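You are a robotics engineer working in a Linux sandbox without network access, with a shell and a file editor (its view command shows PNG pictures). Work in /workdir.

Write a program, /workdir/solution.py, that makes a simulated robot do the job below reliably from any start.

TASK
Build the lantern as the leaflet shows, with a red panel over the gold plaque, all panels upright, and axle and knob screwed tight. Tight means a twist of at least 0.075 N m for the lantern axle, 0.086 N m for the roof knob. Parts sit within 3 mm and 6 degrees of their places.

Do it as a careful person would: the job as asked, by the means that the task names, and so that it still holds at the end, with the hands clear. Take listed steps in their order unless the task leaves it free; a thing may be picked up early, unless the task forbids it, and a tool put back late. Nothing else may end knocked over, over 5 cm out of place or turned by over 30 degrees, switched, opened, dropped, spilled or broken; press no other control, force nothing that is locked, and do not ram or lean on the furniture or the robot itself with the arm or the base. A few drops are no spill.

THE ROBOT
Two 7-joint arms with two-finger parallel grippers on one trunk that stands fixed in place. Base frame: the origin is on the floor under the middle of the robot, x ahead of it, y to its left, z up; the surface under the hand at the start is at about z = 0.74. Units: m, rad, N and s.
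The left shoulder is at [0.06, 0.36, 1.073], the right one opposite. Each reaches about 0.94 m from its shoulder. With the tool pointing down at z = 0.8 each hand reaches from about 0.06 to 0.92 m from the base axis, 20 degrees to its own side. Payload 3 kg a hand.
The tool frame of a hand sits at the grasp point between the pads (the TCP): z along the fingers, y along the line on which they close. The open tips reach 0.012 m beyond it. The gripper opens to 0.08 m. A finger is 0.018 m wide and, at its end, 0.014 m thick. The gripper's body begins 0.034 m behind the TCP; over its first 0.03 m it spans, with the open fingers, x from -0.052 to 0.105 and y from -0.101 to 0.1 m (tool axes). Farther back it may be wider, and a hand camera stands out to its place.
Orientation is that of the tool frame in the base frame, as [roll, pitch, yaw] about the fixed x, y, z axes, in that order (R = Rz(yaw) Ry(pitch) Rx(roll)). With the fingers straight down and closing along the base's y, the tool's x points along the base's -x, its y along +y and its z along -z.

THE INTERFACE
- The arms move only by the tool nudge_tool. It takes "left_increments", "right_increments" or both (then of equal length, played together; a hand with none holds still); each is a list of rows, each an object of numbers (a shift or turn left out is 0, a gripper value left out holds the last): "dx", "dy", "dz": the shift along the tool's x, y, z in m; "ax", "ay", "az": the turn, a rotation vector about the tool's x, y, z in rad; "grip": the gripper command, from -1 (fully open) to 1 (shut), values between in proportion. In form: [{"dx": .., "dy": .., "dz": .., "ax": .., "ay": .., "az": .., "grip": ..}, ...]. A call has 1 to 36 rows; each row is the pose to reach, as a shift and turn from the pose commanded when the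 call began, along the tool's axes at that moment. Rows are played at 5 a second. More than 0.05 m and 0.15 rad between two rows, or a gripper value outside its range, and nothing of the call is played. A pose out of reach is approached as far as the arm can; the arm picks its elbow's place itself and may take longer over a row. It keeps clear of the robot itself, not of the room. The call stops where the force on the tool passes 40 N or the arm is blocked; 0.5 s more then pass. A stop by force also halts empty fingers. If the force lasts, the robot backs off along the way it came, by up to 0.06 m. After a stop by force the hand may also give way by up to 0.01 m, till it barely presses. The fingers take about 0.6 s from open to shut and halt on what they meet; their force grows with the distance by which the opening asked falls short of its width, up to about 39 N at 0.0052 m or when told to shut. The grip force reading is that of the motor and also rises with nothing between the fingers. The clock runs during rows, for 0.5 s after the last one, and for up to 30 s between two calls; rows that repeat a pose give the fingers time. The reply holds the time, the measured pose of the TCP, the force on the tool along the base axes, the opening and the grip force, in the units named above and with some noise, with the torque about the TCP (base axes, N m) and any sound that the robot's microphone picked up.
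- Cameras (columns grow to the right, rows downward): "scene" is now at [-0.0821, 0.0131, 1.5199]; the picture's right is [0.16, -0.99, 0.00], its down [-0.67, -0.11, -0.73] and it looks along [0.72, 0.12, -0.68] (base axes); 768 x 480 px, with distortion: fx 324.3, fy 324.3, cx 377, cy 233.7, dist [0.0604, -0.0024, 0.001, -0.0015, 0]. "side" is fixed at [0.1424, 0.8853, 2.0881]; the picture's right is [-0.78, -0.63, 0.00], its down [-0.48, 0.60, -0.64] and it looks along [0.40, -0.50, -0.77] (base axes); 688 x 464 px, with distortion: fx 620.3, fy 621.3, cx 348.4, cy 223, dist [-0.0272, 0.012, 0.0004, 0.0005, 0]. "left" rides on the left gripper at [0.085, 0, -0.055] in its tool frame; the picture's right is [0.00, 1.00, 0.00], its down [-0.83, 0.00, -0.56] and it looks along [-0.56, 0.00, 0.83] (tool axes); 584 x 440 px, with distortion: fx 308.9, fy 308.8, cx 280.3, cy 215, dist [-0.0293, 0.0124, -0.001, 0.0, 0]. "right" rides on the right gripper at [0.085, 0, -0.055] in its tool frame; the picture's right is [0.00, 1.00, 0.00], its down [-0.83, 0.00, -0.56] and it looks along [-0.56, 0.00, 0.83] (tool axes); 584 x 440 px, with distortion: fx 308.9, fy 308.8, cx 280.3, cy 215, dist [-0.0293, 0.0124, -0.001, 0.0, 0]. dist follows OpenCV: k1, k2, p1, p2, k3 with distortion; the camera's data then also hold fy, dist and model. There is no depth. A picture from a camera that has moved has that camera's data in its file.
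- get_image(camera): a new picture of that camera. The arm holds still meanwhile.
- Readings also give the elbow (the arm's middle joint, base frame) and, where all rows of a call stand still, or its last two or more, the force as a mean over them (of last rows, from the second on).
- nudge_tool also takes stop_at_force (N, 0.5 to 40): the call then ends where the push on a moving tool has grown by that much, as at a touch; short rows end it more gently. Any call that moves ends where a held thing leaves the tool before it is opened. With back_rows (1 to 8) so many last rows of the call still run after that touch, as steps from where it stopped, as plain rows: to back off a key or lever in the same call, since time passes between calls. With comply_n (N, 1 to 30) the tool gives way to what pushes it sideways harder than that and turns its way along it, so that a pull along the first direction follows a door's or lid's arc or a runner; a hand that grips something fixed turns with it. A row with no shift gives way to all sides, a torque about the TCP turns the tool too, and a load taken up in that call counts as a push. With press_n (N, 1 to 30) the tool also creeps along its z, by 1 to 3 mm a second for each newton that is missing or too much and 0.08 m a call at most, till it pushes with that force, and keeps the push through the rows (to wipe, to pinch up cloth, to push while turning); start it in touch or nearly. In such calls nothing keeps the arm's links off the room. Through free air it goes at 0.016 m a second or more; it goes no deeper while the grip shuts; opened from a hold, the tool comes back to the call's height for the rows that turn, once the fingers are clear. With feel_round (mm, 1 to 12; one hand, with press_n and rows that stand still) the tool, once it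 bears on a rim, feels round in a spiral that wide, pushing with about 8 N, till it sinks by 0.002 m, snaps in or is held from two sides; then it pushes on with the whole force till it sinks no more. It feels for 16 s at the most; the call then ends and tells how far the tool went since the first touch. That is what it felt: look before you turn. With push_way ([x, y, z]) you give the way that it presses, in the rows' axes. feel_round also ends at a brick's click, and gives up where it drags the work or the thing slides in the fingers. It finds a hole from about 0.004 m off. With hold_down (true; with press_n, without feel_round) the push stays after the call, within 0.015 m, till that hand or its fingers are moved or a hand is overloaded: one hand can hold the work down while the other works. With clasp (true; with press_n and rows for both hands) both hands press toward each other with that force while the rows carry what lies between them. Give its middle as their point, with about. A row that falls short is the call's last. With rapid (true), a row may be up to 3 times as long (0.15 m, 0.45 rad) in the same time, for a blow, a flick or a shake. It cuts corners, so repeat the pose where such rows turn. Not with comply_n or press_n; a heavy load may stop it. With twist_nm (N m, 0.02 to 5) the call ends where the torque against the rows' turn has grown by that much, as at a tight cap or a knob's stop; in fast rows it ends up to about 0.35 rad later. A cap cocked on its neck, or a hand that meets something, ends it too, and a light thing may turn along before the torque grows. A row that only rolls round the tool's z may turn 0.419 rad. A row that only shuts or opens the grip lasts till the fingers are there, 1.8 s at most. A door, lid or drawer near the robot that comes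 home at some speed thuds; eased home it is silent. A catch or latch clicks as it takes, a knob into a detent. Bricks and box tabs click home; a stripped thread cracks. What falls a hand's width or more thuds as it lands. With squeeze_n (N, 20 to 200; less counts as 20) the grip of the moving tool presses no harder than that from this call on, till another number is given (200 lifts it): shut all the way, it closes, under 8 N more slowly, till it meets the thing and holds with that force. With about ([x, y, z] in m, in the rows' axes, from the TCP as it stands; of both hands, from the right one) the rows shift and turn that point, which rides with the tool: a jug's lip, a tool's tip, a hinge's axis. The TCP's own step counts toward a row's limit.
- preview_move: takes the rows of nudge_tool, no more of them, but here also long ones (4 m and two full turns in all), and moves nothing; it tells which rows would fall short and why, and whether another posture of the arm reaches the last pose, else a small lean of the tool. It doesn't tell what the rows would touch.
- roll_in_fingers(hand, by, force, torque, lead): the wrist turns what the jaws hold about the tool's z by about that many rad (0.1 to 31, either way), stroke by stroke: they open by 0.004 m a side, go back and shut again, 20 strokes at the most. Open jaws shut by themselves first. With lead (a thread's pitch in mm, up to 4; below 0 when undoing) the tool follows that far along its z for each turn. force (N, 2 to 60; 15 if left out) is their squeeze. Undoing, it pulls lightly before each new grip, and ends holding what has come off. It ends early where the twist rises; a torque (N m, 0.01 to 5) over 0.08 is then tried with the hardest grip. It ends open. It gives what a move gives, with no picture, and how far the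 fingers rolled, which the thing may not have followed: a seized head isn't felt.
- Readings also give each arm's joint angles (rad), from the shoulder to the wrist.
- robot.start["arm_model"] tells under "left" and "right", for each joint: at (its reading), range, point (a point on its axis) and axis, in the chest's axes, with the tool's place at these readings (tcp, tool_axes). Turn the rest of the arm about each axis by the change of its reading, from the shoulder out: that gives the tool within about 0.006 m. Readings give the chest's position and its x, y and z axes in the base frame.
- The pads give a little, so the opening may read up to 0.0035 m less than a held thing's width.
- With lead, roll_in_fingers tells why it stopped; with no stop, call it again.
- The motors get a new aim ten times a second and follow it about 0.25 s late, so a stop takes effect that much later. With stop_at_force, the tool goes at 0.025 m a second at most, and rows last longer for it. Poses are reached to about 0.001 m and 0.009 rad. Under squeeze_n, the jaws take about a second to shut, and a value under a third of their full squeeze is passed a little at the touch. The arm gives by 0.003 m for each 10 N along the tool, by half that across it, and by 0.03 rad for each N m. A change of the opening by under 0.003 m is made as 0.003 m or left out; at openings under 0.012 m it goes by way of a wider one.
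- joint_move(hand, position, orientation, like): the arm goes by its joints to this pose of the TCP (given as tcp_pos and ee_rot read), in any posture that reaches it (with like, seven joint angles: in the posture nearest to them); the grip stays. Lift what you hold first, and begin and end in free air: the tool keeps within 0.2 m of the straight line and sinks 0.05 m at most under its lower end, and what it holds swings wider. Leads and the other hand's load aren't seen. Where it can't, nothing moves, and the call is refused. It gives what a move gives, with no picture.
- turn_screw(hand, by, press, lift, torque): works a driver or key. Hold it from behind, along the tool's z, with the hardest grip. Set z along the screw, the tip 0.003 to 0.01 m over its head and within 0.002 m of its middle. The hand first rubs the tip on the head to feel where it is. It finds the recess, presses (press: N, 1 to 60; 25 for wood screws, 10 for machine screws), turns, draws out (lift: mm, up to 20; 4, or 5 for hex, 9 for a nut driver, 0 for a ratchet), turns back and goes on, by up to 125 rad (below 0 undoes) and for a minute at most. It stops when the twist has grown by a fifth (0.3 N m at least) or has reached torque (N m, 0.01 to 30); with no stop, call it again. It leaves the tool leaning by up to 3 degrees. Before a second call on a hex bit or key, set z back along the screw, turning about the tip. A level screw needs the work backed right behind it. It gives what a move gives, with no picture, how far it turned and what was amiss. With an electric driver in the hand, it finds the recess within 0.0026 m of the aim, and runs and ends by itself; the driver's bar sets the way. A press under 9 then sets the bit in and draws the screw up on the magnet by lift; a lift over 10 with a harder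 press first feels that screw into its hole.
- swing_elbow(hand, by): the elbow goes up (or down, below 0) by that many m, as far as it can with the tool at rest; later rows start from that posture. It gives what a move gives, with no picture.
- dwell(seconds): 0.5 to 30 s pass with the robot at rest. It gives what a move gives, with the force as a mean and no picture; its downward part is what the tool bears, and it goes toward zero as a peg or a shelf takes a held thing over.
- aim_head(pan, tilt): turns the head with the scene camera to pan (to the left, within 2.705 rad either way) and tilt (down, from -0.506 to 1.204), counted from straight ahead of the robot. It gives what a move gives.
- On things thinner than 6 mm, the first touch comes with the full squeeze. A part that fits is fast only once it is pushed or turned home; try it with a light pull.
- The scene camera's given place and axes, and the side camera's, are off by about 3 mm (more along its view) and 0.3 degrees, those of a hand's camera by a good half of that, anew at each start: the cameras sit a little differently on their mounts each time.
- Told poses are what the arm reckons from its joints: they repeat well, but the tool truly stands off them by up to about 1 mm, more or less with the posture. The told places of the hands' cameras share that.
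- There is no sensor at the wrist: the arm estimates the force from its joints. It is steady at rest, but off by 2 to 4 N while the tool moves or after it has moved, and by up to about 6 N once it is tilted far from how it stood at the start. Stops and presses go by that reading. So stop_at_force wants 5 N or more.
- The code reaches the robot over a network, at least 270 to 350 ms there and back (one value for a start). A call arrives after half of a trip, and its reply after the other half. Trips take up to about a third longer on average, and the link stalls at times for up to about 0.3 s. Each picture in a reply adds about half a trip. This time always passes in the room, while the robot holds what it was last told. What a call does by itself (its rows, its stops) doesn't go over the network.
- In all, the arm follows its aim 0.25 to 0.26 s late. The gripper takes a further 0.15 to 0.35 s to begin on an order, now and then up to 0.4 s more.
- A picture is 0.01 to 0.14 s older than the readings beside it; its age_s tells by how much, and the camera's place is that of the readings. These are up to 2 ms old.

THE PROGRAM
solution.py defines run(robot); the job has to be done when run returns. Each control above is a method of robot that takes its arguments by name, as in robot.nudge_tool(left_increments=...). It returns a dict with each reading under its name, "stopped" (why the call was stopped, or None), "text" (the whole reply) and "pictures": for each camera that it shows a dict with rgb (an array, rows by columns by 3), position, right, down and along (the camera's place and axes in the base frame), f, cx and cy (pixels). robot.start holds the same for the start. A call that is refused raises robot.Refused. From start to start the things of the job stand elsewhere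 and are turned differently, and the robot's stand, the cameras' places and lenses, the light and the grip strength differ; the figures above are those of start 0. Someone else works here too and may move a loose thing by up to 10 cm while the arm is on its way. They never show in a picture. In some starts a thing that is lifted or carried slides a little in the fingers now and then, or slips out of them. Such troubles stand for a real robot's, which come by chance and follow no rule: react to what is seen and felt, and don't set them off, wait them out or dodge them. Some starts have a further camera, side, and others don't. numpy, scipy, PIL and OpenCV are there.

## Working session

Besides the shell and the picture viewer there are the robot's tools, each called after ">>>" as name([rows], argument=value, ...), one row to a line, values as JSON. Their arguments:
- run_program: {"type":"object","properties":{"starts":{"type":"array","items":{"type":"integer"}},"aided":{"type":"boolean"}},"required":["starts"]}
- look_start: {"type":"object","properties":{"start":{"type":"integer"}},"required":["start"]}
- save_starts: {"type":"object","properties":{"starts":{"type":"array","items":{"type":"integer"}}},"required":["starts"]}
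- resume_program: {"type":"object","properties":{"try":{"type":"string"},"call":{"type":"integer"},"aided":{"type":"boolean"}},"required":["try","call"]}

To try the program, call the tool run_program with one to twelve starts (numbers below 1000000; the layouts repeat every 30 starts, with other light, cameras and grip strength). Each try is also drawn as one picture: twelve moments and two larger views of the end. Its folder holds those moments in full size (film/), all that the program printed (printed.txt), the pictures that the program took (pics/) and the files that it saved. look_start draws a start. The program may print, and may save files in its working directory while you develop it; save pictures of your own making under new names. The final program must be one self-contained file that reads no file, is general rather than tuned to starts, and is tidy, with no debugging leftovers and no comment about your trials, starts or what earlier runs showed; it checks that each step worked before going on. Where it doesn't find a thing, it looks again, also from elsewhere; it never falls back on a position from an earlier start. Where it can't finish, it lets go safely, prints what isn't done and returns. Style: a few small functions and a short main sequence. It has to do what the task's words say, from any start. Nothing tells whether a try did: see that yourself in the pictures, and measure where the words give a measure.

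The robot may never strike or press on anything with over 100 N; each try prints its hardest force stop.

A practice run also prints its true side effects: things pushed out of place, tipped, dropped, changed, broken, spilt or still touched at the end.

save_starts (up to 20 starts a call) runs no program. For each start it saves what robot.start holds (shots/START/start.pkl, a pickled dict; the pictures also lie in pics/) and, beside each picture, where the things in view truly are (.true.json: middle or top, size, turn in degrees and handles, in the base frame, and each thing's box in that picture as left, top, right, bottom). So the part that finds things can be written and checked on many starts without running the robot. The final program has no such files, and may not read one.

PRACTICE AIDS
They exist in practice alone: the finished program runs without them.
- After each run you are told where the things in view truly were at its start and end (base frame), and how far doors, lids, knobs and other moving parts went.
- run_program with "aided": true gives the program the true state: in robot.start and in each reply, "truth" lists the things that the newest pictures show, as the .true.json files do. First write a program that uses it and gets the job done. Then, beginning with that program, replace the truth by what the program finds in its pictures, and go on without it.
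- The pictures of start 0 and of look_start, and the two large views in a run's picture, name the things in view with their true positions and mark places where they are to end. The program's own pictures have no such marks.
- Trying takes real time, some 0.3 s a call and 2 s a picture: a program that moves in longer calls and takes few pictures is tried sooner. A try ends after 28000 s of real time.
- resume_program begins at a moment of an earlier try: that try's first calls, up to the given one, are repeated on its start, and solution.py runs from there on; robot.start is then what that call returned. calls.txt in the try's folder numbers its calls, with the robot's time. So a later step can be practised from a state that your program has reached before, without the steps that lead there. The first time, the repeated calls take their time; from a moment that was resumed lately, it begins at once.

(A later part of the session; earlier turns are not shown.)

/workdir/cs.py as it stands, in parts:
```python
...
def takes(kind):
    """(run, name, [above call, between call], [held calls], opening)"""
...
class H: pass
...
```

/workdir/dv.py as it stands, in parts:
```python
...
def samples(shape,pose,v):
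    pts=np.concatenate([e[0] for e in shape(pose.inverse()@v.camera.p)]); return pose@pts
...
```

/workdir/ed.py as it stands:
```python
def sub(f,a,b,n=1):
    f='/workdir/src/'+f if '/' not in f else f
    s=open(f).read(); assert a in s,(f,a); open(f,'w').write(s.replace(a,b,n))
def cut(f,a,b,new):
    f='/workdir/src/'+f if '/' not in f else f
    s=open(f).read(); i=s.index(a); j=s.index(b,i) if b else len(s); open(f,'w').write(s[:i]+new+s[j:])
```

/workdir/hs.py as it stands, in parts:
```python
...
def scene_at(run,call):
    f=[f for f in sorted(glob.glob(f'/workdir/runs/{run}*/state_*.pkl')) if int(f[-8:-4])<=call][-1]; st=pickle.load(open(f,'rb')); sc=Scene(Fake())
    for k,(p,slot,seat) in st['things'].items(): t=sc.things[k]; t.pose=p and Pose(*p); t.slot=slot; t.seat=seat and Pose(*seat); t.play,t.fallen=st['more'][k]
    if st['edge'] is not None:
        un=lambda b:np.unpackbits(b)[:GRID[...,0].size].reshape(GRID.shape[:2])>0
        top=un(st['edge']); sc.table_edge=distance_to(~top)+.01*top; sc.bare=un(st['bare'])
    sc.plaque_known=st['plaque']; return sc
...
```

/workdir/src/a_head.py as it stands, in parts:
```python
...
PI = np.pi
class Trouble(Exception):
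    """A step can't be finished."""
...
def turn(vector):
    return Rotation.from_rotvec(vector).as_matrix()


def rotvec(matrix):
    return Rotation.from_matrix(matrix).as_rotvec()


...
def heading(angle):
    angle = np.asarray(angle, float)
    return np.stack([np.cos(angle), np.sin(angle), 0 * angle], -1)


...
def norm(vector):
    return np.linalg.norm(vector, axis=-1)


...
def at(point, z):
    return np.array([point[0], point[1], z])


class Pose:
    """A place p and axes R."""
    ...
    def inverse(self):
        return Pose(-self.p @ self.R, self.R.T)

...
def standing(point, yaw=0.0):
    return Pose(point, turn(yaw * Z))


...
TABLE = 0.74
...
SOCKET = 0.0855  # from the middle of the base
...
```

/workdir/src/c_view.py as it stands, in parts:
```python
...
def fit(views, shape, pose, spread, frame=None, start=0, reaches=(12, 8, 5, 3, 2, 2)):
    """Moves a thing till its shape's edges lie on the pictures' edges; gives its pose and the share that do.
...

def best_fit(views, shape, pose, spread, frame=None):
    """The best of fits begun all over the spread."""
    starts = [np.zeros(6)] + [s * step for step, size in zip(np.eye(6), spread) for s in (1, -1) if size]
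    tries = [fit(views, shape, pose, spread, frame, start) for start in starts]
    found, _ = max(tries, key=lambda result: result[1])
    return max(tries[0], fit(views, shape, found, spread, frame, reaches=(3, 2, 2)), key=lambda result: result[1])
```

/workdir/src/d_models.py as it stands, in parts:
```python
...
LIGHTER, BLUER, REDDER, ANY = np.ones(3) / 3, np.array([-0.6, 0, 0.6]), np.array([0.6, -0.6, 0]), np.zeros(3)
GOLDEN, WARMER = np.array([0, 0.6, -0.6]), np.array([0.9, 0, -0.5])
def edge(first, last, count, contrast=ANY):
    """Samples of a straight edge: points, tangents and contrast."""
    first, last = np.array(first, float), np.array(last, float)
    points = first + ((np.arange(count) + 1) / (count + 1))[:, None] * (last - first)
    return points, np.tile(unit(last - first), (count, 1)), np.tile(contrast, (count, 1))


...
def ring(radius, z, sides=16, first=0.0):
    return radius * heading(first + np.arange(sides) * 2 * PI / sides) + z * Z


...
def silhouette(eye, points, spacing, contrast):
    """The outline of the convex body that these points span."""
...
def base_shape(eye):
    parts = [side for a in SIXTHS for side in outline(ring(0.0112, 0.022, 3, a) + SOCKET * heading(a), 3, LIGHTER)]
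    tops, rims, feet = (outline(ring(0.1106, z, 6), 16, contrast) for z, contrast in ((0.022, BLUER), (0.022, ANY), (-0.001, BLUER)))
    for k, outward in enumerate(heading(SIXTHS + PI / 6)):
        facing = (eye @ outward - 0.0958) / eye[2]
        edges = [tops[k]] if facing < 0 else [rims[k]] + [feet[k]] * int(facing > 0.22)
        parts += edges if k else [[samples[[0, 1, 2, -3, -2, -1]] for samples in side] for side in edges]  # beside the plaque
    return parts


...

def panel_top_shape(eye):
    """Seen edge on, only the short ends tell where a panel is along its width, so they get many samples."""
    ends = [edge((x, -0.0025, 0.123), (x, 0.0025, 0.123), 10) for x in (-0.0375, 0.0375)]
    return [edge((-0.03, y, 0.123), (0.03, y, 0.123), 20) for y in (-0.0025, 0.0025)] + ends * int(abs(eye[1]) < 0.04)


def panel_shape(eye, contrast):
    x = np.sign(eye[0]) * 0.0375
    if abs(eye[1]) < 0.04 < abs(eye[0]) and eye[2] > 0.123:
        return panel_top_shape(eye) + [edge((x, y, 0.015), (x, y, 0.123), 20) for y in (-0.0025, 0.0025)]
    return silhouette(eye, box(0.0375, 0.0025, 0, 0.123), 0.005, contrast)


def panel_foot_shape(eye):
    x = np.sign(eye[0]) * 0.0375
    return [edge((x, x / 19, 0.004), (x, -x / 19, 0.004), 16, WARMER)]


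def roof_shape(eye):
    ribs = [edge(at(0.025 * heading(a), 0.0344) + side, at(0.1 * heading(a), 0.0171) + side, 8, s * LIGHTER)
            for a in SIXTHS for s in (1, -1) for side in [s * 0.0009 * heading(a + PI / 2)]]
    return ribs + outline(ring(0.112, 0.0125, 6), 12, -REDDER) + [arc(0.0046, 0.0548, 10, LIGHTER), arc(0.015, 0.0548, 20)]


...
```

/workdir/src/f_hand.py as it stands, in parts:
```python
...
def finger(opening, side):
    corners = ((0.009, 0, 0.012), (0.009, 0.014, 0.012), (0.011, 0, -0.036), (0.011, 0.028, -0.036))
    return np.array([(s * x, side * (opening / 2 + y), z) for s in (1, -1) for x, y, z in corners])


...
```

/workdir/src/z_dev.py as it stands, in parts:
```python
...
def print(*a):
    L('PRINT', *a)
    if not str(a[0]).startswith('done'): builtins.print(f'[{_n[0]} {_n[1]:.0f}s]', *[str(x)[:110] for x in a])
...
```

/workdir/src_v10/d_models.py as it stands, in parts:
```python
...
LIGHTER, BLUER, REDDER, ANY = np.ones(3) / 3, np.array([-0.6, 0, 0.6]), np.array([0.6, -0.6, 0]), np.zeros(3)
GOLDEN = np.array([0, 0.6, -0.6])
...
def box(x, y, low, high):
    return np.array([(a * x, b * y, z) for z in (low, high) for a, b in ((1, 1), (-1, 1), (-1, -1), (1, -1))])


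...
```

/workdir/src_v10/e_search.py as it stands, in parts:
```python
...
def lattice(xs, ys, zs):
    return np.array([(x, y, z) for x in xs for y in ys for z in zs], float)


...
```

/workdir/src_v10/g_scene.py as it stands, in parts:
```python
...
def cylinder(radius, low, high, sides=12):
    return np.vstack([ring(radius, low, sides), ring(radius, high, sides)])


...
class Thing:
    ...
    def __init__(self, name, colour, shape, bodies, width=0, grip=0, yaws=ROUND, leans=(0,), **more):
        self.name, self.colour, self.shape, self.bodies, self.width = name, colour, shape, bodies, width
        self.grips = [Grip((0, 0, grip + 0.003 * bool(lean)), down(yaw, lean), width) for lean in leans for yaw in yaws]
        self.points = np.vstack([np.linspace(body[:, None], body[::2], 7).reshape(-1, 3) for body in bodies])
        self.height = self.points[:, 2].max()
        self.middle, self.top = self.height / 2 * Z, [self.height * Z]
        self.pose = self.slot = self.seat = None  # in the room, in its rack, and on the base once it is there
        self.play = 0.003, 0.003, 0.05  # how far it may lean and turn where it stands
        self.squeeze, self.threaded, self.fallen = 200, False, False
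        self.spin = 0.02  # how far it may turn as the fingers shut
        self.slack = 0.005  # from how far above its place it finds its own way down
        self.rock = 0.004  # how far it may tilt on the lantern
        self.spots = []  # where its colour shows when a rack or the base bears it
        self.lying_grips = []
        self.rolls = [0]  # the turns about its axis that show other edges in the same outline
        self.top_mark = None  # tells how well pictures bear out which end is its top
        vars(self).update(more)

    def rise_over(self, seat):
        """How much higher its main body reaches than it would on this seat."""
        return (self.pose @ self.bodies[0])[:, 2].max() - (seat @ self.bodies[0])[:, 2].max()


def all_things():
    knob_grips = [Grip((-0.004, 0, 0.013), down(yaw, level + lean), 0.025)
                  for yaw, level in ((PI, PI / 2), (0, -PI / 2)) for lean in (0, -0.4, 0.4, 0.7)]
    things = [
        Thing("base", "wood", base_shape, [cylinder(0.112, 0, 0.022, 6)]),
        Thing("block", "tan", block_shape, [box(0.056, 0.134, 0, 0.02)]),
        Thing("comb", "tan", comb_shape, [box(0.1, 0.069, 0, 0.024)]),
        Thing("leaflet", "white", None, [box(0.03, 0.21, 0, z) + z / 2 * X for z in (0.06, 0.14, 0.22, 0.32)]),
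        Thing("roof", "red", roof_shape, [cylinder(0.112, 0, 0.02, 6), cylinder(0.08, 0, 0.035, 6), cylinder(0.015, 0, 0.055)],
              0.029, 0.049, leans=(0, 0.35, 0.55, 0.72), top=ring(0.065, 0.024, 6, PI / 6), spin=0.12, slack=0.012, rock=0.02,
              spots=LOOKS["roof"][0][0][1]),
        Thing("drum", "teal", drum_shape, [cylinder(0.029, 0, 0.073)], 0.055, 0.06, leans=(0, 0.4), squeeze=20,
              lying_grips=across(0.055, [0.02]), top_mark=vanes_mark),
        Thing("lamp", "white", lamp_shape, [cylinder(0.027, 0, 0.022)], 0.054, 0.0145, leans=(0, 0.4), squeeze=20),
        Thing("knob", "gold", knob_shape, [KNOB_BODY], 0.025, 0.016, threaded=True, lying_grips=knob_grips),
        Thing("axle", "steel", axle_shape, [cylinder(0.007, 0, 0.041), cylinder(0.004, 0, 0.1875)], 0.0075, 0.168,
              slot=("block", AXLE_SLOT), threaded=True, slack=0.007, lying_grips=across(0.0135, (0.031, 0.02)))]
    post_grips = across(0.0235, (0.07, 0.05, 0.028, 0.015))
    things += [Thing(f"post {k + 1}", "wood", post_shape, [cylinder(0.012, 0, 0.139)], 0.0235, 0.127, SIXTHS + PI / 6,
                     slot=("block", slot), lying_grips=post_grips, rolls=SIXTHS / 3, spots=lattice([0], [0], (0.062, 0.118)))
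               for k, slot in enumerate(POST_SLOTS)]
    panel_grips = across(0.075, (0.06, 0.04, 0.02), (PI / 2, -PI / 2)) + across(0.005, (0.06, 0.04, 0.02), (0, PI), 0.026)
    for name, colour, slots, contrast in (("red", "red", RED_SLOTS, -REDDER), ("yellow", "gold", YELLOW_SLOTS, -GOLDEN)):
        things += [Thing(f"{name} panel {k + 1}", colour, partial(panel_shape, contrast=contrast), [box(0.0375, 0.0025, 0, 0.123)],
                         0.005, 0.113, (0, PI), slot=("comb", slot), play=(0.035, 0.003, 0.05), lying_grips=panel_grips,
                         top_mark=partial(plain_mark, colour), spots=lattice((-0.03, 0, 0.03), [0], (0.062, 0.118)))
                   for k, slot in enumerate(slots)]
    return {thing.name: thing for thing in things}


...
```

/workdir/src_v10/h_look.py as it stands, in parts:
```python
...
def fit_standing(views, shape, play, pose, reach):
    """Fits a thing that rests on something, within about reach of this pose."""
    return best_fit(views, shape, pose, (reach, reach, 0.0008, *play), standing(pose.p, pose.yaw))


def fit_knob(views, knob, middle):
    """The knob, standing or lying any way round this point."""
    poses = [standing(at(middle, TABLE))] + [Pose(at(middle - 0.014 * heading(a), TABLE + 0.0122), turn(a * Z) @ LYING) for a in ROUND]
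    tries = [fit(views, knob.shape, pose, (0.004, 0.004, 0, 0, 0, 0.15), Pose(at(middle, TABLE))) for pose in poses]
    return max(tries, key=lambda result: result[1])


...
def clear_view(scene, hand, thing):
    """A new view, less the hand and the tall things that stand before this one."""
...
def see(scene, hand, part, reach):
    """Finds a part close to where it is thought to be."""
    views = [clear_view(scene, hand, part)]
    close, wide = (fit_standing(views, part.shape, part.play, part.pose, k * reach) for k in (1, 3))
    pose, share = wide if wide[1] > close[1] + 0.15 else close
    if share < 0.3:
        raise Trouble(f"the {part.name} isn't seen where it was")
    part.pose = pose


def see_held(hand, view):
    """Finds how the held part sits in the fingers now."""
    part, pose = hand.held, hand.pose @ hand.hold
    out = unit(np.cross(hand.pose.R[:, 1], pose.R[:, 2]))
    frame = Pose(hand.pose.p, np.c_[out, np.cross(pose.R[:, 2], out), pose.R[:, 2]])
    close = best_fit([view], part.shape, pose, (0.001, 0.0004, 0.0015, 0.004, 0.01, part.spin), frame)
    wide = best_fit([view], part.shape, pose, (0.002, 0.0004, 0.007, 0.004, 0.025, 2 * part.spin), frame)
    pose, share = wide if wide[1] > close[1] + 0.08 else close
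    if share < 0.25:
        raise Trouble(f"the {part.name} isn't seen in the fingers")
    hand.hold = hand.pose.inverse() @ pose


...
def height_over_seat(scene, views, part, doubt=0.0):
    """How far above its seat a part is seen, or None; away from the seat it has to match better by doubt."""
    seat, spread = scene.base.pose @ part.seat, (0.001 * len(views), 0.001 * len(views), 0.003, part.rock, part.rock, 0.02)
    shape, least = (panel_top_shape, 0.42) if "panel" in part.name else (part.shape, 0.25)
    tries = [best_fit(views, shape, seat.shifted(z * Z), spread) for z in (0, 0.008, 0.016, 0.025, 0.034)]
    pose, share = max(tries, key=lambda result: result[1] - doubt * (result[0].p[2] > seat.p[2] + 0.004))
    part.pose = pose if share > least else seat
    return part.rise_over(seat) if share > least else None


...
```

View /workdir/tmp/a.png

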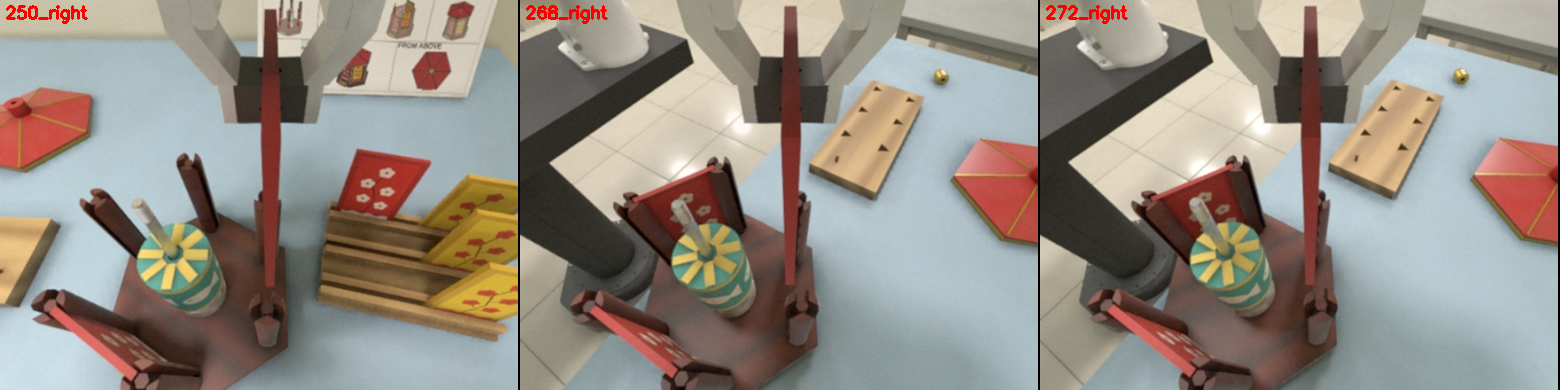

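```bash
cd /workdir && python - <<'EOF'
from ed import *
cut('d_models.py','def panel_foot_shape(','def roof_shape','''def held_panel_shape(eye):
    x, y = np.sign(eye[0]) * np.array([0.0375, 0.002])
    return panel_shape(eye, ANY) + [edge((x, y, 0.004), (x, -y, 0.004), 20, WARMER)]


''')
sub('d_models.py',"ring(0.0112, 0.022, 3, a) + SOCKET * heading(a), 3, LIGHTER)","ring(0.0112, 0.022, 3, a) + SOCKET * heading(a), 5, LIGHTER)")
sub('g_scene.py',"        self.name, self.colour, self.shape, self.bodies, self.width = name, colour, shape, bodies, width\n",
"        self.name, self.colour, self.bodies, self.width = name, colour, bodies, width\n        self.shape = self.held_shape = self.seated_shape = shape\n        self.least = 0.3  # the share of its edges that has to show\n")
sub('g_scene.py',"        self.spin = 0.02  # how far it may turn as the fingers shut\n","        self.spin = 0.02  # how far it may turn as the fingers shut\n        self.pivots = [0]  # how it may swing between the pads\n")
sub('g_scene.py',"post_shape, [cylinder(0.012, 0, 0.139)], 0.0235","post_shape, [cylinder(0.012, 0.012, 0.139), cylinder(0.008, 0, 0.012)], 0.0235")
cut('g_scene.py',"                         0.005, 0.113, (0, PI), slot=(\"comb\", slot)","                   for k, slot in enumerate(slots)]",
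'''                         0.005, 0.113, (0, PI), slot=("comb", slot), play=(0.05, 0.003, 0.05), lying_grips=panel_grips,
                         held_shape=held_panel_shape, seated_shape=panel_top_shape, least=0.58, pivots=np.linspace(-0.4, 0.4, 11),
                         top_mark=partial(plain_mark, colour), spots=lattice((-0.03, 0, 0.03), [0], (0.062, 0.118)))
''')
cut('h_look.py',"    close = best_fit([view], part.shape, pose, (0.001","    hand.hold = hand.pose.inverse() @ pose",
'''    close = best_fit([view], part.held_shape, pose, (0.001, 0.0004, 0.0015, 0.004, 0.01, part.spin), frame)
    swung = [frame @ Pose((0, 0, 0), turn(pivot * Y)) @ frame.inverse() @ pose for pivot in part.pivots]
    wide = best_of(best_fit([view], part.held_shape, start, (0.003, 0.0004, 0.007, 0.004, 0.025, 2 * part.spin), frame) for start in swung)
    pose, share = wide if wide[1] > close[1] + 0.08 else close
    if share < part.least:
        raise Trouble(f"the {part.name} isn't seen in the fingers")
''')
sub('h_look.py',"    if share < 0.3:\n        raise Trouble(f\"the {part.name} isn't seen where it was\")","    if share < part.least:\n        raise Trouble(f\"the {part.name} isn't seen where it was\")")
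sub('h_look.py','''    shape, least = (panel_top_shape, 0.42) if "panel" in part.name else (part.shape, 0.25)
    tries = [best_fit(views, shape, seat''','''    tries = [best_fit(views, part.seated_shape, seat''')
sub('h_look.py',"    part.pose = pose if share > least else seat\n    return part.rise_over(seat) if share > least else None","    part.pose = pose if share > part.least else seat\n    return part.rise_over(seat) if share > part.least else None")
sub('h_look.py',"""    tries = [fit(views, knob.shape, pose, (0.004, 0.004, 0, 0, 0, 0.15), Pose(at(middle, TABLE))) for pose in poses]
    return max(tries, key=lambda result: result[1])""","""    return best_of(fit(views, knob.shape, pose, (0.004, 0.004, 0, 0, 0, 0.15), Pose(at(middle, TABLE))) for pose in poses)""")
cut('c_view.py',"def best_fit(",None,'''def best_of(fits):
    return max(fits, key=lambda result: result[1])


def best_fit(views, shape, pose, spread, frame=None):
    """The best of fits begun all over the spread."""
    starts = [np.zeros(6)] + [s * step for step, size in zip(np.eye(6), spread) for s in (1, -1) if size]
    tries = [fit(views, shape, pose, spread, frame, start) for start in starts]
    return best_of([tries[0], fit(views, shape, best_of(tries)[0], spread, frame, reaches=(3, 2, 2))])


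''')
EOF
cat > t59.py <<'EOF'
# replay of see / see_held for every take
from cs import *
import sys
shares=[]
_bf=best_fit
import cs,dv
def spy(*a,**k):
    r=_bf(*a,**k); shares.append(r[1]); return r
dv.best_fit=spy
def one(t):
    sc=scene_at(t['run'],t['call']); part=sc.things[t['name']]
    if part.fallen or len(t['see'])<2 or part.pose is None or part.pose.R[2,2]<.99 or norm(part.pose.p-t['see'][0][1]['p'])>.02: return None
    out=dict(run=t['run'],name=t['name'],c=t['see'][0][0],sh=[]); P=[]; part.least=0
    for k,reach in ((0,.004),(1,.002)):
        v=VC(t['run'],t['see'][k][0]); h=H(); h.look=lambda:v; h.hiding=lambda:[v.tool@finger(part.grips[0].opening,s) for s in(1,-1)]
        shares.clear(); see(sc,h,part,reach); P.append(part.pose); out['sh'].append(tuple(shares))
    g=min(part.grips,key=lambda g:norm(rotvec((part.pose@g).R.T@v.tool.R)))
    out['d']=(P[1]@g.p-P[0]@g.p)@v.tool.R*1e3; out['old']=[f['share'] for c,f in t['see'][:2]]
    out['held']=[]
    offset=v.tool.inverse()@(part.pose@g.p)
    for c,f in t['held'][:1]:
        v=VC(t['run'],c); h=H(); h.pose=v.tool; h.held=part; h.hold=g.inverse()
        shares.clear(); see_held(h,v); out['held'].append((c,shares[0],max(shares[1:]),f['share'],*((h.hold@g.p)*1e3),*((h.hold.p-g.inverse().p)*1e3)[:2]))
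    return out
if __name__=='__main__':
    from multiprocessing import Pool
    for kind in sys.argv[1:]:
        R=[r for r in Pool(2).map(one,list(takes(kind))) if r]; pc=lambda a,q=(0,5,50):np.percentile(a,q,axis=0).round(2)
        Hh=np.array([h for r in R for h in r['held']])
        print(kind,len(R),'above',pc([max(r['sh'][0]) for r in R]),'between',pc([max(r['sh'][1]) for r in R]),'held',pc(Hh[:,1:3].max(1)))
        print('   |d| x',pc([abs(r['d'][0]) for r in R],(50,90,100)),'y',pc([abs(r['d'][1]) for r in R],(50,90,100)),' held grip',np.median(Hh[:,4:7],0).round(2),'foot',np.median(Hh[:,7:9],0).round(2),'sd',(np.median(abs(Hh[:,7:9]-np.median(Hh[:,7:9],0)),0)*1.48).round(2))
        for r in R:
            if max(r['sh'][0])<.55 or max(r['sh'][1])<.5 or norm(r['d'][:2])>1.2 or any(max(h[1:3])<.55 or h[2]>h[1]+.08 or norm(np.array(h[7:9]))>2.2 for h in r['held']):
                print('     ',r['run'][4:],r['name'],r['c'],np.round(r['sh'],2).ravel(),'d',r['d'].round(1),*[np.round(h,2) for h in r['held']])
EOF
time python t59.py panel post axle lamp drum roof knob
```

```text
panel 58 above [0.49 0.51 0.74] between [0.35 0.42 0.81] held [0.7  0.79 0.92]
   |d| x [0.25 1.63 7.84] y [0.32 4.96 7.7 ]  held grip [ 0.07 -0.04 -0.22] foot [-0.03 -0.04] sd [0.67 0.06]
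      start76 yellow panel 1 244 [0.64 0.74 0.84 0.83] d [-2.  -4.7 -1.3] [250.     0.98   0.98   0.54   0.09  -0.03   0.42   0.98  -0.04]
      start76 yellow panel 2 262 [0.67 0.75 0.85 0.85] d [-3.4 -4.6 -1.1] [267.     0.89   0.89   0.55  -1.19  -0.02  -0.16   0.04  -0.03]
      start76 yellow panel 3 278 [0.59 0.56 0.37 0.61] d [ 0.2  7.7 -0.6] [284.     0.91   0.92   0.62  -0.03  -0.02   0.1   -0.19  -0.02]
      start79 yellow panel 1 418 [0.47 0.54 1.   1.  ] d [ 1.5  2.6 -0.7] [423.     0.97   0.97   0.71  -0.99  -0.05  -0.09  -0.75  -0.07]
      start79 yellow panel 2 433 [0.51 0.59 0.46 0.5 ] d [ 2.4 -2.9  1. ] [439.     0.91   0.98   0.51   0.34  -0.05  -0.82  -1.86  -0.05]
      start90 yellow panel 1 288 [0.53 0.53 0.43 0.59] d [ 7.8 -7.  -0.6] [294.     0.9    0.9    0.45  -0.06  -0.08  -0.64  -0.37   0.05]
      start90 yellow panel 2 304 [0.48 0.58 0.46 0.45] d [ 1.7 -4.6  0.2] [309.     0.94   0.96   0.59  -0.21  -0.08  -0.79   0.04   0.15]
      start106 red panel 2 208 [0.56 0.57 0.84 0.84] d [ 0.1 -2.7 -0.5] [213.     0.8    0.85   0.74   0.26  -0.03   0.03   0.42   0.18]
      start106 red panel 3 225 [0.52 0.55 0.82 0.66] d [ 0.9 -3.1 -0.5] [231.     0.9    0.92   0.69   0.16  -0.04  -0.48   0.1    0.15]
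      start106 yellow panel 1 243 [0.56 0.65 0.41 0.4 ] d [ 0.2 -5.3 -0.1] [248.     0.99   0.98   0.68  -0.13  -0.03  -0.34  -0.34   0.13]
      start106 yellow panel 2 260 [0.57 0.6  0.32 0.35] d [ 0.1 -5.6 -0.1] [266.     0.99   0.99   0.74  -0.37  -0.03  -0.68  -0.59   0.13]
      start106 yellow panel 3 278 [0.54 0.55 0.38 0.42] d [-1.   4.8 -0.3] [284.     0.99   0.99   0.64   0.12  -0.05   0.06  -0.12   0.12]
      start120 yellow panel 1 252 [0.69 0.7  0.76 0.85] d [-1.6 -5.  -0.5] [258.     0.95   0.96   0.4   -3.36   0.01  -2.11  -4.87  -0.03]
      start162 red panel 2 592 [0.56 0.54 0.46 0.48] d [-0.2  5.  -0.1] [598.     0.89   0.89   0.56   0.53  -0.07   0.69   0.48  -0.05]
      start162 red panel 3 608 [0.51 0.55 0.87 0.86] d [ 1.1 -2.2 -0.6] [613.     0.93   0.93   0.52  -0.15  -0.07  -0.31  -0.17  -0.06]
      start162 yellow panel 3 664 [0.51 0.51 1.   1.  ] d [ 0.6 -1.8 -0.3] [669.     0.97   0.98   0.72  -0.78  -0.08  -0.07  -0.91  -0.01]
      start183 red panel 2 207 [0.53 0.47 0.78 0.77] d [ 0.6 -1.6 -0.4] [212.     0.79   0.79   0.41  -0.09  -0.05   0.11  -0.17  -0.05]
      start183 red panel 3 222 [0.4  0.51 0.4  0.42] d [ 0.2 -3.2 -0. ] [228.     0.83   0.84   0.64  -0.02  -0.05   0.17   0.34   0.01]
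      start183 yellow panel 2 276 [0.47 0.53 0.4  0.55] d [-0.  -1.4 -0. ] [281.     0.97   0.97   0.52  -0.04  -0.03  -0.69  -0.28   0.01]
      start189 yellow panel 2 316 [0.54 0.54 1.   1.  ] d [ 0.6  1.7 -0.5] [322.     0.88   0.92   0.56  -3.51   0.02  -2.85  -6.06  -0.04]
      start194 red panel 1 254 [0.51 0.53 0.83 0.83] d [ 0.7 -1.7 -0.1] [259.     0.8    0.84   0.61   0.16  -0.    -0.18   0.57  -0.09]
      start194 red panel 3 287 [0.47 0.58 0.75 0.87] d [-1.4 -5.3 -0.4] [293.     0.98   0.98   0.7    0.59  -0.01  -0.22   0.5   -0.08]
      start194 yellow panel 1 305 [0.52 0.5  0.98 0.98] d [-5.6 -3.7 -0.9] [311.     1.     1.     0.78  -0.07  -0.01   0.12  -0.48  -0.07]
      start194 yellow panel 2 321 [0.49 0.48 1.   1.  ] d [ 0.8  3.6 -0.5] [326.     0.99   0.99   0.64  -0.61  -0.01  -0.61  -0.62  -0.1 ]
post 84 above [0.59 0.68 0.8 ] between [0.68 0.75 0.85] held [0.49 0.53 0.7 ]
   |d| x [0.16 0.42 0.77] y [0.16 0.35 0.77]  held grip [ 0.01  0.14 -0.1 ] foot [ 0.23 -0.06] sd [0.29 0.3 ]
      start79 post 4 354 [0.78 0.78 0.87 0.87] d [ 0.3 -0.2  0. ] [359.     0.5    0.5    0.55   0.32  -0.24  -0.02   0.28  -0.04]
      start90 post 1 158 [0.69 0.69 0.78 0.78] d [ 0.  -0.1  0.1] [163.     0.55   0.55   0.58   0.24  -0.22  -0.6    0.23  -0.41]
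      start90 post 6 225 [0.79 0.79 0.84 0.84] d [0.2 0.1 0. ] [230.     0.54   0.54   0.56   0.24  -0.18  -0.19   0.27  -0.18]
      start106 post 4 149 [0.73 0.73 0.82 0.82] d [ 0.2  0.2 -0.2] [154.     0.5    0.5    0.52   0.32  -0.2    0.11   0.33  -0.43]
      start109 post 2 147 [0.78 0.77 0.82 0.82] d [-0.2  0.2  0.4] [153.     0.53   0.53   0.53  -0.04   0.21   0.44   0.18   0.33]
      start109 post 4 205 [0.74 0.74 0.84 0.84] d [ 0.1 -0.4  0.7] [210.     0.49   0.49   0.52   0.23  -0.18   0.4    0.27  -0.24]
      start120 post 6 177 [0.84 0.85 0.89 0.89] d [-0.2  0.3  0.2] [183.     0.54   0.54   0.57  -0.02  -0.13   0.46   0.13  -0.6 ]
      start139 post 1 205 [0.8  0.8  0.81 0.81] d [-0.1 -0.1 -0.1] [211.     0.54   0.54   0.56   0.03   0.22  -0.17   0.02   0.24]
      start150 post 6 289 [0.79 0.8  0.88 0.88] d [0.1 0.1 0.1] [294.     0.54   0.54   0.57  -0.22  -0.19  -0.     0.01  -0.38]
      start162 post 5 535 [0.73 0.72 0.83 0.83] d [-0.1  0.   0.1] [540.     0.53   0.53   0.55  -0.09  -0.16  -0.82   0.07  -0.25]
      start183 post 2 123 [0.86 0.86 0.86 0.86] d [-0.2  0.2  0. ] [129.     0.55   0.55   0.57  -0.13   0.22   0.41   0.08   0.21]
      start183 post 4 177 [0.81 0.81 0.84 0.84] d [0.4 0.  0.1] [182.     0.53   0.54   0.55   0.19  -0.16   0.37   0.27  -0.24]
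      start185 post 3 232 [0.86 0.86 0.92 0.92] d [-0.3  0.3  0.4] [238.     0.54   0.54   0.6   -0.34   0.2    0.53   0.16  -0.06]
      start189 post 2 164 [0.74 0.74 0.78 0.78] d [0.1 0.2 0.2] [169.     0.54   0.54   0.59   0.36  -0.17   0.24   0.46  -0.23]
axle 20 above [0.51 0.54 0.65] between [0.59 0.67 0.73] held [0.73 0.75 0.84]
   |d| x [0.57 1.16 1.75] y [0.23 0.46 1.05]  held grip [0.02 0.02 0.26] foot [-0.24 -0.12] sd [1.07 0.33]
      start102 axle 165 [0.68 0.68 0.71 0.7 ] d [ 0.9 -0.   0.1] [170.     0.84   0.83   0.56   2.    -0.03   1.8    5.65  -0.07]
      start109 axle 39 [0.54 0.54 0.68 0.69] d [ 0.3 -0.2  0.9] [44.    0.88  0.88  0.68 -0.07  0.01  1.18 -0.7   0.03]
      start132 axle 40 [0.68 0.67 0.82 0.83] d [ 1.8  0.4 -0.1] [45.    0.93  0.93  0.84 -0.37  0.05 -0.08 -1.34  0.18]
      start117 axle 105 [0.5  0.51 0.71 0.71] d [0.2 0.2 0.3]
      start91 axle 47 [0.69 0.69 0.79 0.79] d [1.3 0.3 0.5]
      start98 axle 39 [0.58 0.58 0.59 0.59] d [1.1 0.4 0.2]
      start189 axle 79 [0.81 0.82 0.71 0.71] d [ 0.5 -0.3  0.2] [85.    0.93  0.92  0.93 -0.64  0.03  0.14 -2.27 -0.32]
lamp 26 above [0.81 0.85 0.91] between [0.   0.61 0.82] held [0.71 0.79 0.87]
   |d| x [0.15 0.27 0.32] y [0.15 0.28 0.43]  held grip [-0.35 -0.   -0.02] foot [-0.33 -0.02] sd [0.25 0.06]
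      start98 lamp 19 [0.91 0.91 0.   0.  ] d [0. 0. 0.] [25.    0.79  0.79  0.81  0.11 -0.09  0.31  0.11 -0.08]
drum 33 above [0.58 0.63 0.72] between [0.7  0.73 0.79] held [0.55 0.56 0.7 ]
   |d| x [0.13 0.38 0.48] y [0.14 0.27 0.38]  held grip [-0.76 -0.1   0.74] foot [-0.7  -0.12] sd [0.48 0.19]
      start76 drum 8 [0.73 0.73 0.8  0.8 ] d [-0.2  0.2  0.4] [14.    0.49  0.58  0.57 -1.53  0.04  1.02 -1.07  0.01]
      start120 drum 96 [0.78 0.78 0.79 0.79] d [-0.3  0.3  0.7] [102.     0.62   0.78   0.8   -1.78   0.09   2.33  -0.4    0.12]
      start98 drum 8 [0.59 0.59 0.73 0.73] d [ 0.5 -0.3 -0.5] [14.    0.58  0.68  0.62 -1.99 -0.08  3.04 -0.95 -0.02]
      start150 drum 206 [0.72 0.72 0.78 0.78] d [-0.   0.1  0.5] [212.     0.7    0.81   0.75  -1.42   0.05   0.33  -1.11   0.06]
      start162 drum 8 [0.73 0.73 0.78 0.78] d [ 0.5 -0.1 -0.1] [13.    0.55  0.68  0.64 -1.35 -0.19  1.57 -0.82 -0.2 ]
      start189 drum 136 [0.71 0.71 0.83 0.83] d [-0.2 -0.  -0. ] [141.     0.09   0.63   0.15  -1.66  -0.03  13.48  -0.36  -0.03]
roof 6 above [0.9  0.91 0.94] between [0.81 0.81 0.97] held [0.6  0.61 0.84]
   |d| x [0.11 0.32 0.36] y [0.15 0.35 0.42]  held grip [-0.42 -0.    0.18] foot [-0.47 -0.08] sd [0.12 0.06]
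knob 3 above [0.31 0.32 0.39] between [0.   0.03 0.27] held [0.18 0.18 0.21]
   |d| x [2.32 6.64 7.72] y [0.09 0.38 0.45]  held grip [0.28 0.01 1.08] foot [0.27 0.01] sd [0.27 0.04]
      start90 knob 23 [0.47 0.45 0.   0.  ] d [0. 0. 0.] [30.    0.18  0.17  0.58  0.09 -0.02  0.18  0.09 -0.02]
      start120 knob 21 [0.39 0.39 0.25 0.27] d [ 2.3 -0.1  0.7] [27.    0.25  0.25  0.49  0.47  0.03  1.98  0.46  0.03]
      start150 knob 22 [0.24 0.31 0.13 0.29] d [7.7 0.4 0.3]
real	2m13.137s
user	4m8.312s
sys	0m4.445s
```

```bash
cd /workdir && cat > t60.py <<'EOF'
from cs import *
def S(eye,con,mode):
    x = np.sign(eye[0]) * 0.0375
    if mode=='any': return panel_shape(eye,con)
    c=WARMER if mode[0]=='w' else con
    sil=silhouette(eye, box(0.0375, 0.0025, 0, 0.123), 0.005, c)
    sil=[[a[e[0][:,2]>.02] for a in e] for e in sil]
    return sil+panel_top_shape(eye)[2:]
def one(t):
    sc=scene_at(t['run'],t['call']); part=sc.things[t['name']]
    if part.fallen or len(t['see'])<2: return None
    con=-REDDER if 'red' in t['name'] else -GOLDEN
    v=VC(t['run'],t['see'][0][0]); h=H(); h.look=lambda:v; h.hiding=lambda:[v.tool@finger(.023,s) for s in(1,-1)]; v=clear_view(sc,h,part)
    P0=part.pose; fr=standing(P0.p,P0.yaw); dice=np.random.default_rng(0); top=lambda P:P@(0,0,.113)
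    cand=[]; out={}
    for mode in ('hue','warm'):
        shape=partial(S,con=con,mode=mode)
        r=best_of(fit_standing([v],shape,part.play,P0,k*.004) for k in (1,3))
        r2=fit([v],part.shape,r[0],(.002,.002,.0008,.02,.003,.02),standing(r[0].p,r[0].yaw),reaches=(3,2,2)); out[mode]=(r,r2); cand.append(r2)
    cand+=[fit([v],part.shape,P0,(.004,.004,.0008,.05,.003,.05),fr,dice.normal(0,1,6)) for i in range(40)]
    G=best_of(cand)
    return t['run'],t['name'],G[1],{m:(r[1],r2[1],*((top(r[0])-top(G[0]))@P0.R*1e3)[:2],*((top(r2[0])-top(G[0]))@P0.R*1e3)[:2]) for m,(r,r2) in out.items()}
if __name__=='__main__':
    from multiprocessing import Pool
    R=[r for r in Pool(2).map(one,list(takes('panel'))) if r]
    print('best',np.percentile([r[2] for r in R],(0,5,50)).round(2))
    for m in ('hue','warm'):
        A=np.array([r[3][m] for r in R]); print(m,'share',np.percentile(A[:,0],(0,5,20,50)).round(2),np.percentile(A[:,1],(0,5,20,50)).round(2),'err',np.percentile(abs(A[:,2:]),(50,90,100),axis=0).round(1).T.tolist())
        for r in R:
            if abs(np.array(r[3][m][2:])).max()>.8: print('    ',r[0],r[1],round(r[2],2),np.round(r[3][m],2))
EOF
time python t60.py
```

```text
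best [0.16 0.7  0.79]
hue share [0.03 0.51 0.62 0.84] [0.03 0.66 0.73 0.78] err [[0.1, 0.2, 1.7], [0.0, 0.1, 19.2], [0.0, 0.2, 1.7], [0.0, 0.0, 19.2]]
     032_start150 red panel 1 0.16 [  0.03   0.03  -1.7  -19.19  -1.72 -19.17]
warm share [0.06 0.25 0.28 0.32] [0.   0.3  0.39 0.44] err [[11.5, 15.5, 18.6], [5.6, 7.3, 18.1], [11.5, 15.5, 18.6], [5.6, 7.4, 18.2]]
     028_start76 red panel 1 0.81 [ 0.28  0.42 13.75 -5.62 13.69 -5.52]
     028_start76 red panel 2 0.83 [ 0.32  0.47 16.37 -5.86 16.36 -5.89]
     028_start76 red panel 3 0.84 [ 0.32  0.44 12.66 -6.09 12.67 -5.97]
     028_start76 yellow panel 1 0.88 [ 0.29  0.66  9.21 -4.58  9.17 -4.67]
     028_start76 yellow panel 2 0.9 [ 0.34  0.75 14.87 -4.59 14.87 -4.66]
     028_start76 yellow panel 3 0.82 [ 0.32  0.37 10.41  5.43 10.43  5.17]
     028_start79 red panel 1 0.75 [ 0.39  0.52 15.03 -5.84 15.02 -5.94]
     028_start79 red panel 2 0.75 [ 0.29  0.39  9.05 -5.41  9.21 -5.54]
     028_start79 red panel 3 0.79 [ 0.26  0.44 12.24 -7.48 12.25 -7.43]
     028_start79 yellow panel 1 0.79 [ 0.42  0.44  0.14 -5.25  0.26 -5.12]
     028_start79 yellow panel 2 0.75 [ 0.34  0.5   6.59 -7.8   6.6  -7.93]
     028_start90 red panel 1 0.82 [ 0.25  0.39 12.58 -5.76 12.58 -5.72]
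     028_start90 red panel 2 0.76 [ 0.26  0.39 12.68 -5.65 12.74 -5.58]
     028_start90 red panel 3 0.7 [ 0.06  0.31  1.3  -5.23  1.31 -5.5 ]
     028_start90 yellow panel 1 0.84 [ 0.27  0.63 15.1  -4.1  15.01 -4.13]
     028_start90 yellow panel 2 0.83 [ 0.28  0.46  5.88 -5.34  5.95 -5.72]
     028_start90 yellow panel 3 0.69 [ 0.31  0.54 15.23  6.74 15.13  6.58]
     029_start106 red panel 1 0.92 [ 0.32  0.4  12.8  -5.95 12.75 -5.93]
     029_start106 red panel 2 0.9 [ 0.32  0.34 12.72 -6.62 12.72 -6.4 ]
     029_start106 red panel 3 0.89 [ 0.29  0.34 -5.   -7.64 -4.89 -7.36]
     029_start106 yellow panel 1 0.89 [ 0.37  0.6  14.69 -6.6  14.71 -6.61]
     029_start106 yellow panel 2 0.92 [ 0.36  0.53  8.3  -6.25  8.29 -6.34]
     029_start106 yellow panel 3 0.8 [0.46 0.41 7.59 4.61 7.58 4.41]
     029_start109 red panel 1 0.81 [ 0.3   0.58 16.41 -5.56 16.36 -5.38]
     029_start109 red panel 2 0.8 [ 0.48  0.57 16.33 -5.78 16.29 -5.7 ]
     029_start109 red panel 3 0.79 [ 0.3   0.49 12.78 -5.98 12.77 -5.96]
     029_start109 yellow panel 1 0.77 [ 0.43  0.4  -0.76 -5.29 -0.73 -5.54]
     029_start109 yellow panel 2 0.7 [ 0.34  0.54  7.15 -4.93  7.19 -5.31]
     029_start109 yellow panel 3 0.91 [0.42 0.47 1.25 5.09 1.32 5.06]
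     029_start120 red panel 1 0.82 [ 0.32  0.42 15.23 -5.71 15.22 -5.64]
     029_start120 red panel 2 0.75 [ 0.3   0.49 18.58 -6.13 18.6  -5.97]
     029_start120 red panel 3 0.76 [ 0.27  0.38 15.43 -7.3  15.39 -7.39]
     029_start120 yellow panel 1 0.87 [ 0.38  0.69  3.5  -4.81  3.53 -4.83]
     032_start139 red panel 1 0.74 [ 0.42  0.54 14.   -4.91 14.03 -5.14]
     032_start139 red panel 3 0.78 [ 0.29  0.25 -1.54 -5.21 -1.52 -5.42]
     032_start150 red panel 1 0.78 [ 0.32  0.54 13.75 -6.19 13.75 -6.13]
     032_start150 red panel 1 0.16 [  0.06   0.   -10.53 -18.15 -10.49 -18.2 ]
     032_start162 red panel 1 0.87 [ 0.43  0.55 -2.13 -5.04 -2.21 -4.99]
     032_start162 red panel 2 0.88 [ 0.35  0.42 -2.23 -4.29 -2.23 -4.52]
     032_start162 red panel 3 0.75 [  0.39   0.41 -15.69  -6.2  -15.79  -6.23]
     032_start162 yellow panel 1 0.76 [ 0.41  0.6  12.02 -4.8  12.09 -4.82]
     032_start162 yellow panel 2 0.78 [ 0.39  0.33 -0.79 -5.35 -0.79 -5.17]
     032_start162 yellow panel 3 0.87 [ 0.43  0.45 -0.06  5.36  0.08  5.39]
     033_start183 red panel 1 0.8 [ 0.32  0.4  13.39 -5.08 13.39 -5.09]
     033_start183 red panel 2 0.75 [ 0.25  0.42 10.79 -5.65 10.74 -5.68]
     033_start183 red panel 3 0.74 [  0.31   0.35 -13.83  -7.51 -13.82  -7.61]
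     033_start183 yellow panel 2 0.67 [ 0.22  0.4   9.92 -6.16  9.95 -6.07]
     033_start189 red panel 1 0.81 [ 0.42  0.58 15.82 -6.27 15.85 -6.14]
     033_start189 red panel 2 0.77 [ 0.3   0.43 13.08 -6.79 13.04 -6.43]
     033_start189 red panel 3 0.77 [ 0.28  0.45 12.79 -6.39 12.8  -6.07]
     033_start189 yellow panel 1 0.79 [ 0.42  0.38  0.04 -5.13 -0.08 -5.06]
     033_start189 yellow panel 2 0.73 [ 0.36  0.27 -1.56 -5.49 -1.56 -5.52]
     033_start189 yellow panel 3 0.72 [0.29 0.32 4.99 6.39 4.99 6.48]
     033_start194 red panel 1 0.76 [ 0.36  0.43 12.36 -5.39 12.64 -5.56]
     033_start194 red panel 2 0.8 [ 0.29  0.45 11.46 -6.47 11.47 -6.21]
     033_start194 red panel 3 0.79 [ 0.25  0.5  11.01 -7.32 10.99 -7.62]
     033_start194 yellow panel 1 0.73 [ 0.32  0.41 -1.46 -4.32 -1.59 -4.43]
     033_start194 yellow panel 2 0.81 [ 0.38  0.46  0.38 -5.03  0.43 -4.99]
     033_start194 yellow panel 3 0.79 [0.44 0.41 0.92 5.36 0.87 5.42]
real	0m26.632s
user	0m51.416s
sys	0m0.728s
```

```bash
cd /workdir && python - <<'EOF'
from ed import *
cut('d_models.py','def panel_top_shape(','def held_panel_shape','''def panel_ends():
    """Seen edge on, only the short ends of its top tell where a panel is along its width, so they get many samples."""
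    return [edge((x, -0.0025, 0.123), (x, 0.0025, 0.123), 10) for x in (-0.0375, 0.0375)]


def panel_shape(eye, contrast):
    sides = silhouette(eye, box(0.0375, 0.0025, 0, 0.123), 0.005, contrast)
    if abs(eye[1]) < 0.04 < abs(eye[0]) and eye[2] > 0.123:
        return [[samples[side[0][:, 2] > 0.02] for samples in side] for side in sides] + panel_ends()  # a slot hides the foot
    return sides


def seated_panel_shape(eye):
    return [edge((-0.03, y, 0.123), (0.03, y, 0.123), 20) for y in (-0.0025, 0.0025)] + panel_ends() * int(abs(eye[1]) < 0.04)


''')
sub('g_scene.py','seated_shape=panel_top_shape','seated_shape=seated_panel_shape')
EOF
sed -i "s/c=WARMER if/c=-WARMER if/; s/return sil+panel_top_shape(eye)\[2:\]/return sil+panel_ends()/" t60.py && python t60.py | head -20; python t59.py panel
```

```text
best [0.07 0.53 0.84]
hue share [0.18 0.51 0.62 0.84] [0.03 0.51 0.63 0.84] err [[0.1, 0.2, 11.3], [0.0, 0.0, 2.5], [0.1, 0.2, 11.0], [0.0, 0.0, 2.6]]
     028_start76 yellow panel 2 0.56 [ 0.55  0.54 -0.19  0.91 -0.2   0.93]
     032_start150 red panel 1 0.07 [  0.18   0.03 -11.32  -2.55 -11.    -2.58]
warm share [0.19 0.77 0.84 0.91] [0.01 0.48 0.62 0.84] err [[0.1, 0.2, 10.0], [0.0, 0.1, 4.3], [0.1, 0.2, 9.9], [0.0, 0.1, 4.2]]
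     032_start150 red panel 1 0.07 [ 0.19  0.01 -9.95  4.27 -9.95  4.24]
panel 58 above [0.49 0.52 0.84] between [0.52 0.53 0.76] held [0.72 0.78 0.92]
   |d| x [0.23 0.64 1.4 ] y [0.15 0.31 1.33]  held grip [ 0.09 -0.04 -0.22] foot [-0.04 -0.04] sd [0.74 0.05]
      start76 yellow panel 1 244 [0.44 0.54 0.82 0.81] d [-0.6  0.   0.3] [250.     0.99   0.99   0.54   0.1   -0.03   0.41   1.01  -0.03]
      start76 yellow panel 2 262 [0.5  0.55 0.83 0.82] d [-0.7  0.3  0.5] [267.     0.8    0.88   0.55  -1.19  -0.02  -0.16   0.05  -0.03]
      start79 yellow panel 1 418 [0.81 0.81 0.9  0.9 ] d [ 1.4 -0.2 -0.6] [423.     0.97   0.97   0.71  -1.02  -0.05  -0.07  -0.77  -0.08]
      start79 yellow panel 2 433 [0.84 0.84 0.66 0.65] d [0.3 0.2 0.1] [439.     0.88   0.97   0.51   0.72  -0.04  -1.29  -1.77  -0.04]
      start90 yellow panel 1 288 [0.47 0.51 0.56 0.57] d [ 0.1 -0.3 -0. ] [294.     0.9    0.9    0.45  -0.06  -0.08  -0.64  -0.37   0.06]
      start90 yellow panel 2 304 [0.49 0.45 0.6  0.62] d [-0.2  0.3  0.1] [309.     0.94   0.95   0.59  -0.22  -0.08  -0.76   0.03   0.09]
      start90 yellow panel 3 320 [0.51 0.51 0.84 0.83] d [ 0.1 -0.1 -0. ] [327.     0.88   0.88   0.48   0.08  -0.09  -0.24  -0.18   0.07]
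      start106 yellow panel 1 243 [0.3  0.53 0.68 0.71] d [ 0.   0.2 -0.1] [248.     0.98   0.98   0.68  -0.07  -0.02  -0.43  -0.33   0.2 ]
      start109 yellow panel 2 285 [0.73 0.73 0.71 0.71] d [ 0.2  0.1 -0.1] [291.     0.88   0.96   0.61   0.72  -0.04  -0.7    0.84  -0.07]
      start120 yellow panel 1 252 [0.54 0.54 0.51 0.52] d [ 0.1 -0.3 -0. ] [258.     0.95   0.96   0.4   -3.27   0.02  -2.22  -4.84  -0.05]
      start183 yellow panel 2 276 [0.46 0.58 0.73 0.73] d [-0.3 -1.3 -0.2] [281.     0.97   0.96   0.52  -0.04  -0.03  -0.69  -0.28   0.01]
      start189 yellow panel 1 298 [0.73 0.73 0.84 0.8 ] d [ 1.3  0.  -0.7] [305.     0.98   0.98   0.76   0.11  -0.03  -0.22  -0.09  -0.03]
      start189 yellow panel 2 316 [0.81 0.81 0.86 0.86] d [ 0.6 -0.  -0.3] [322.     0.87   0.94   0.56  -3.01  -0.    -1.91  -6.42  -0.  ]
```

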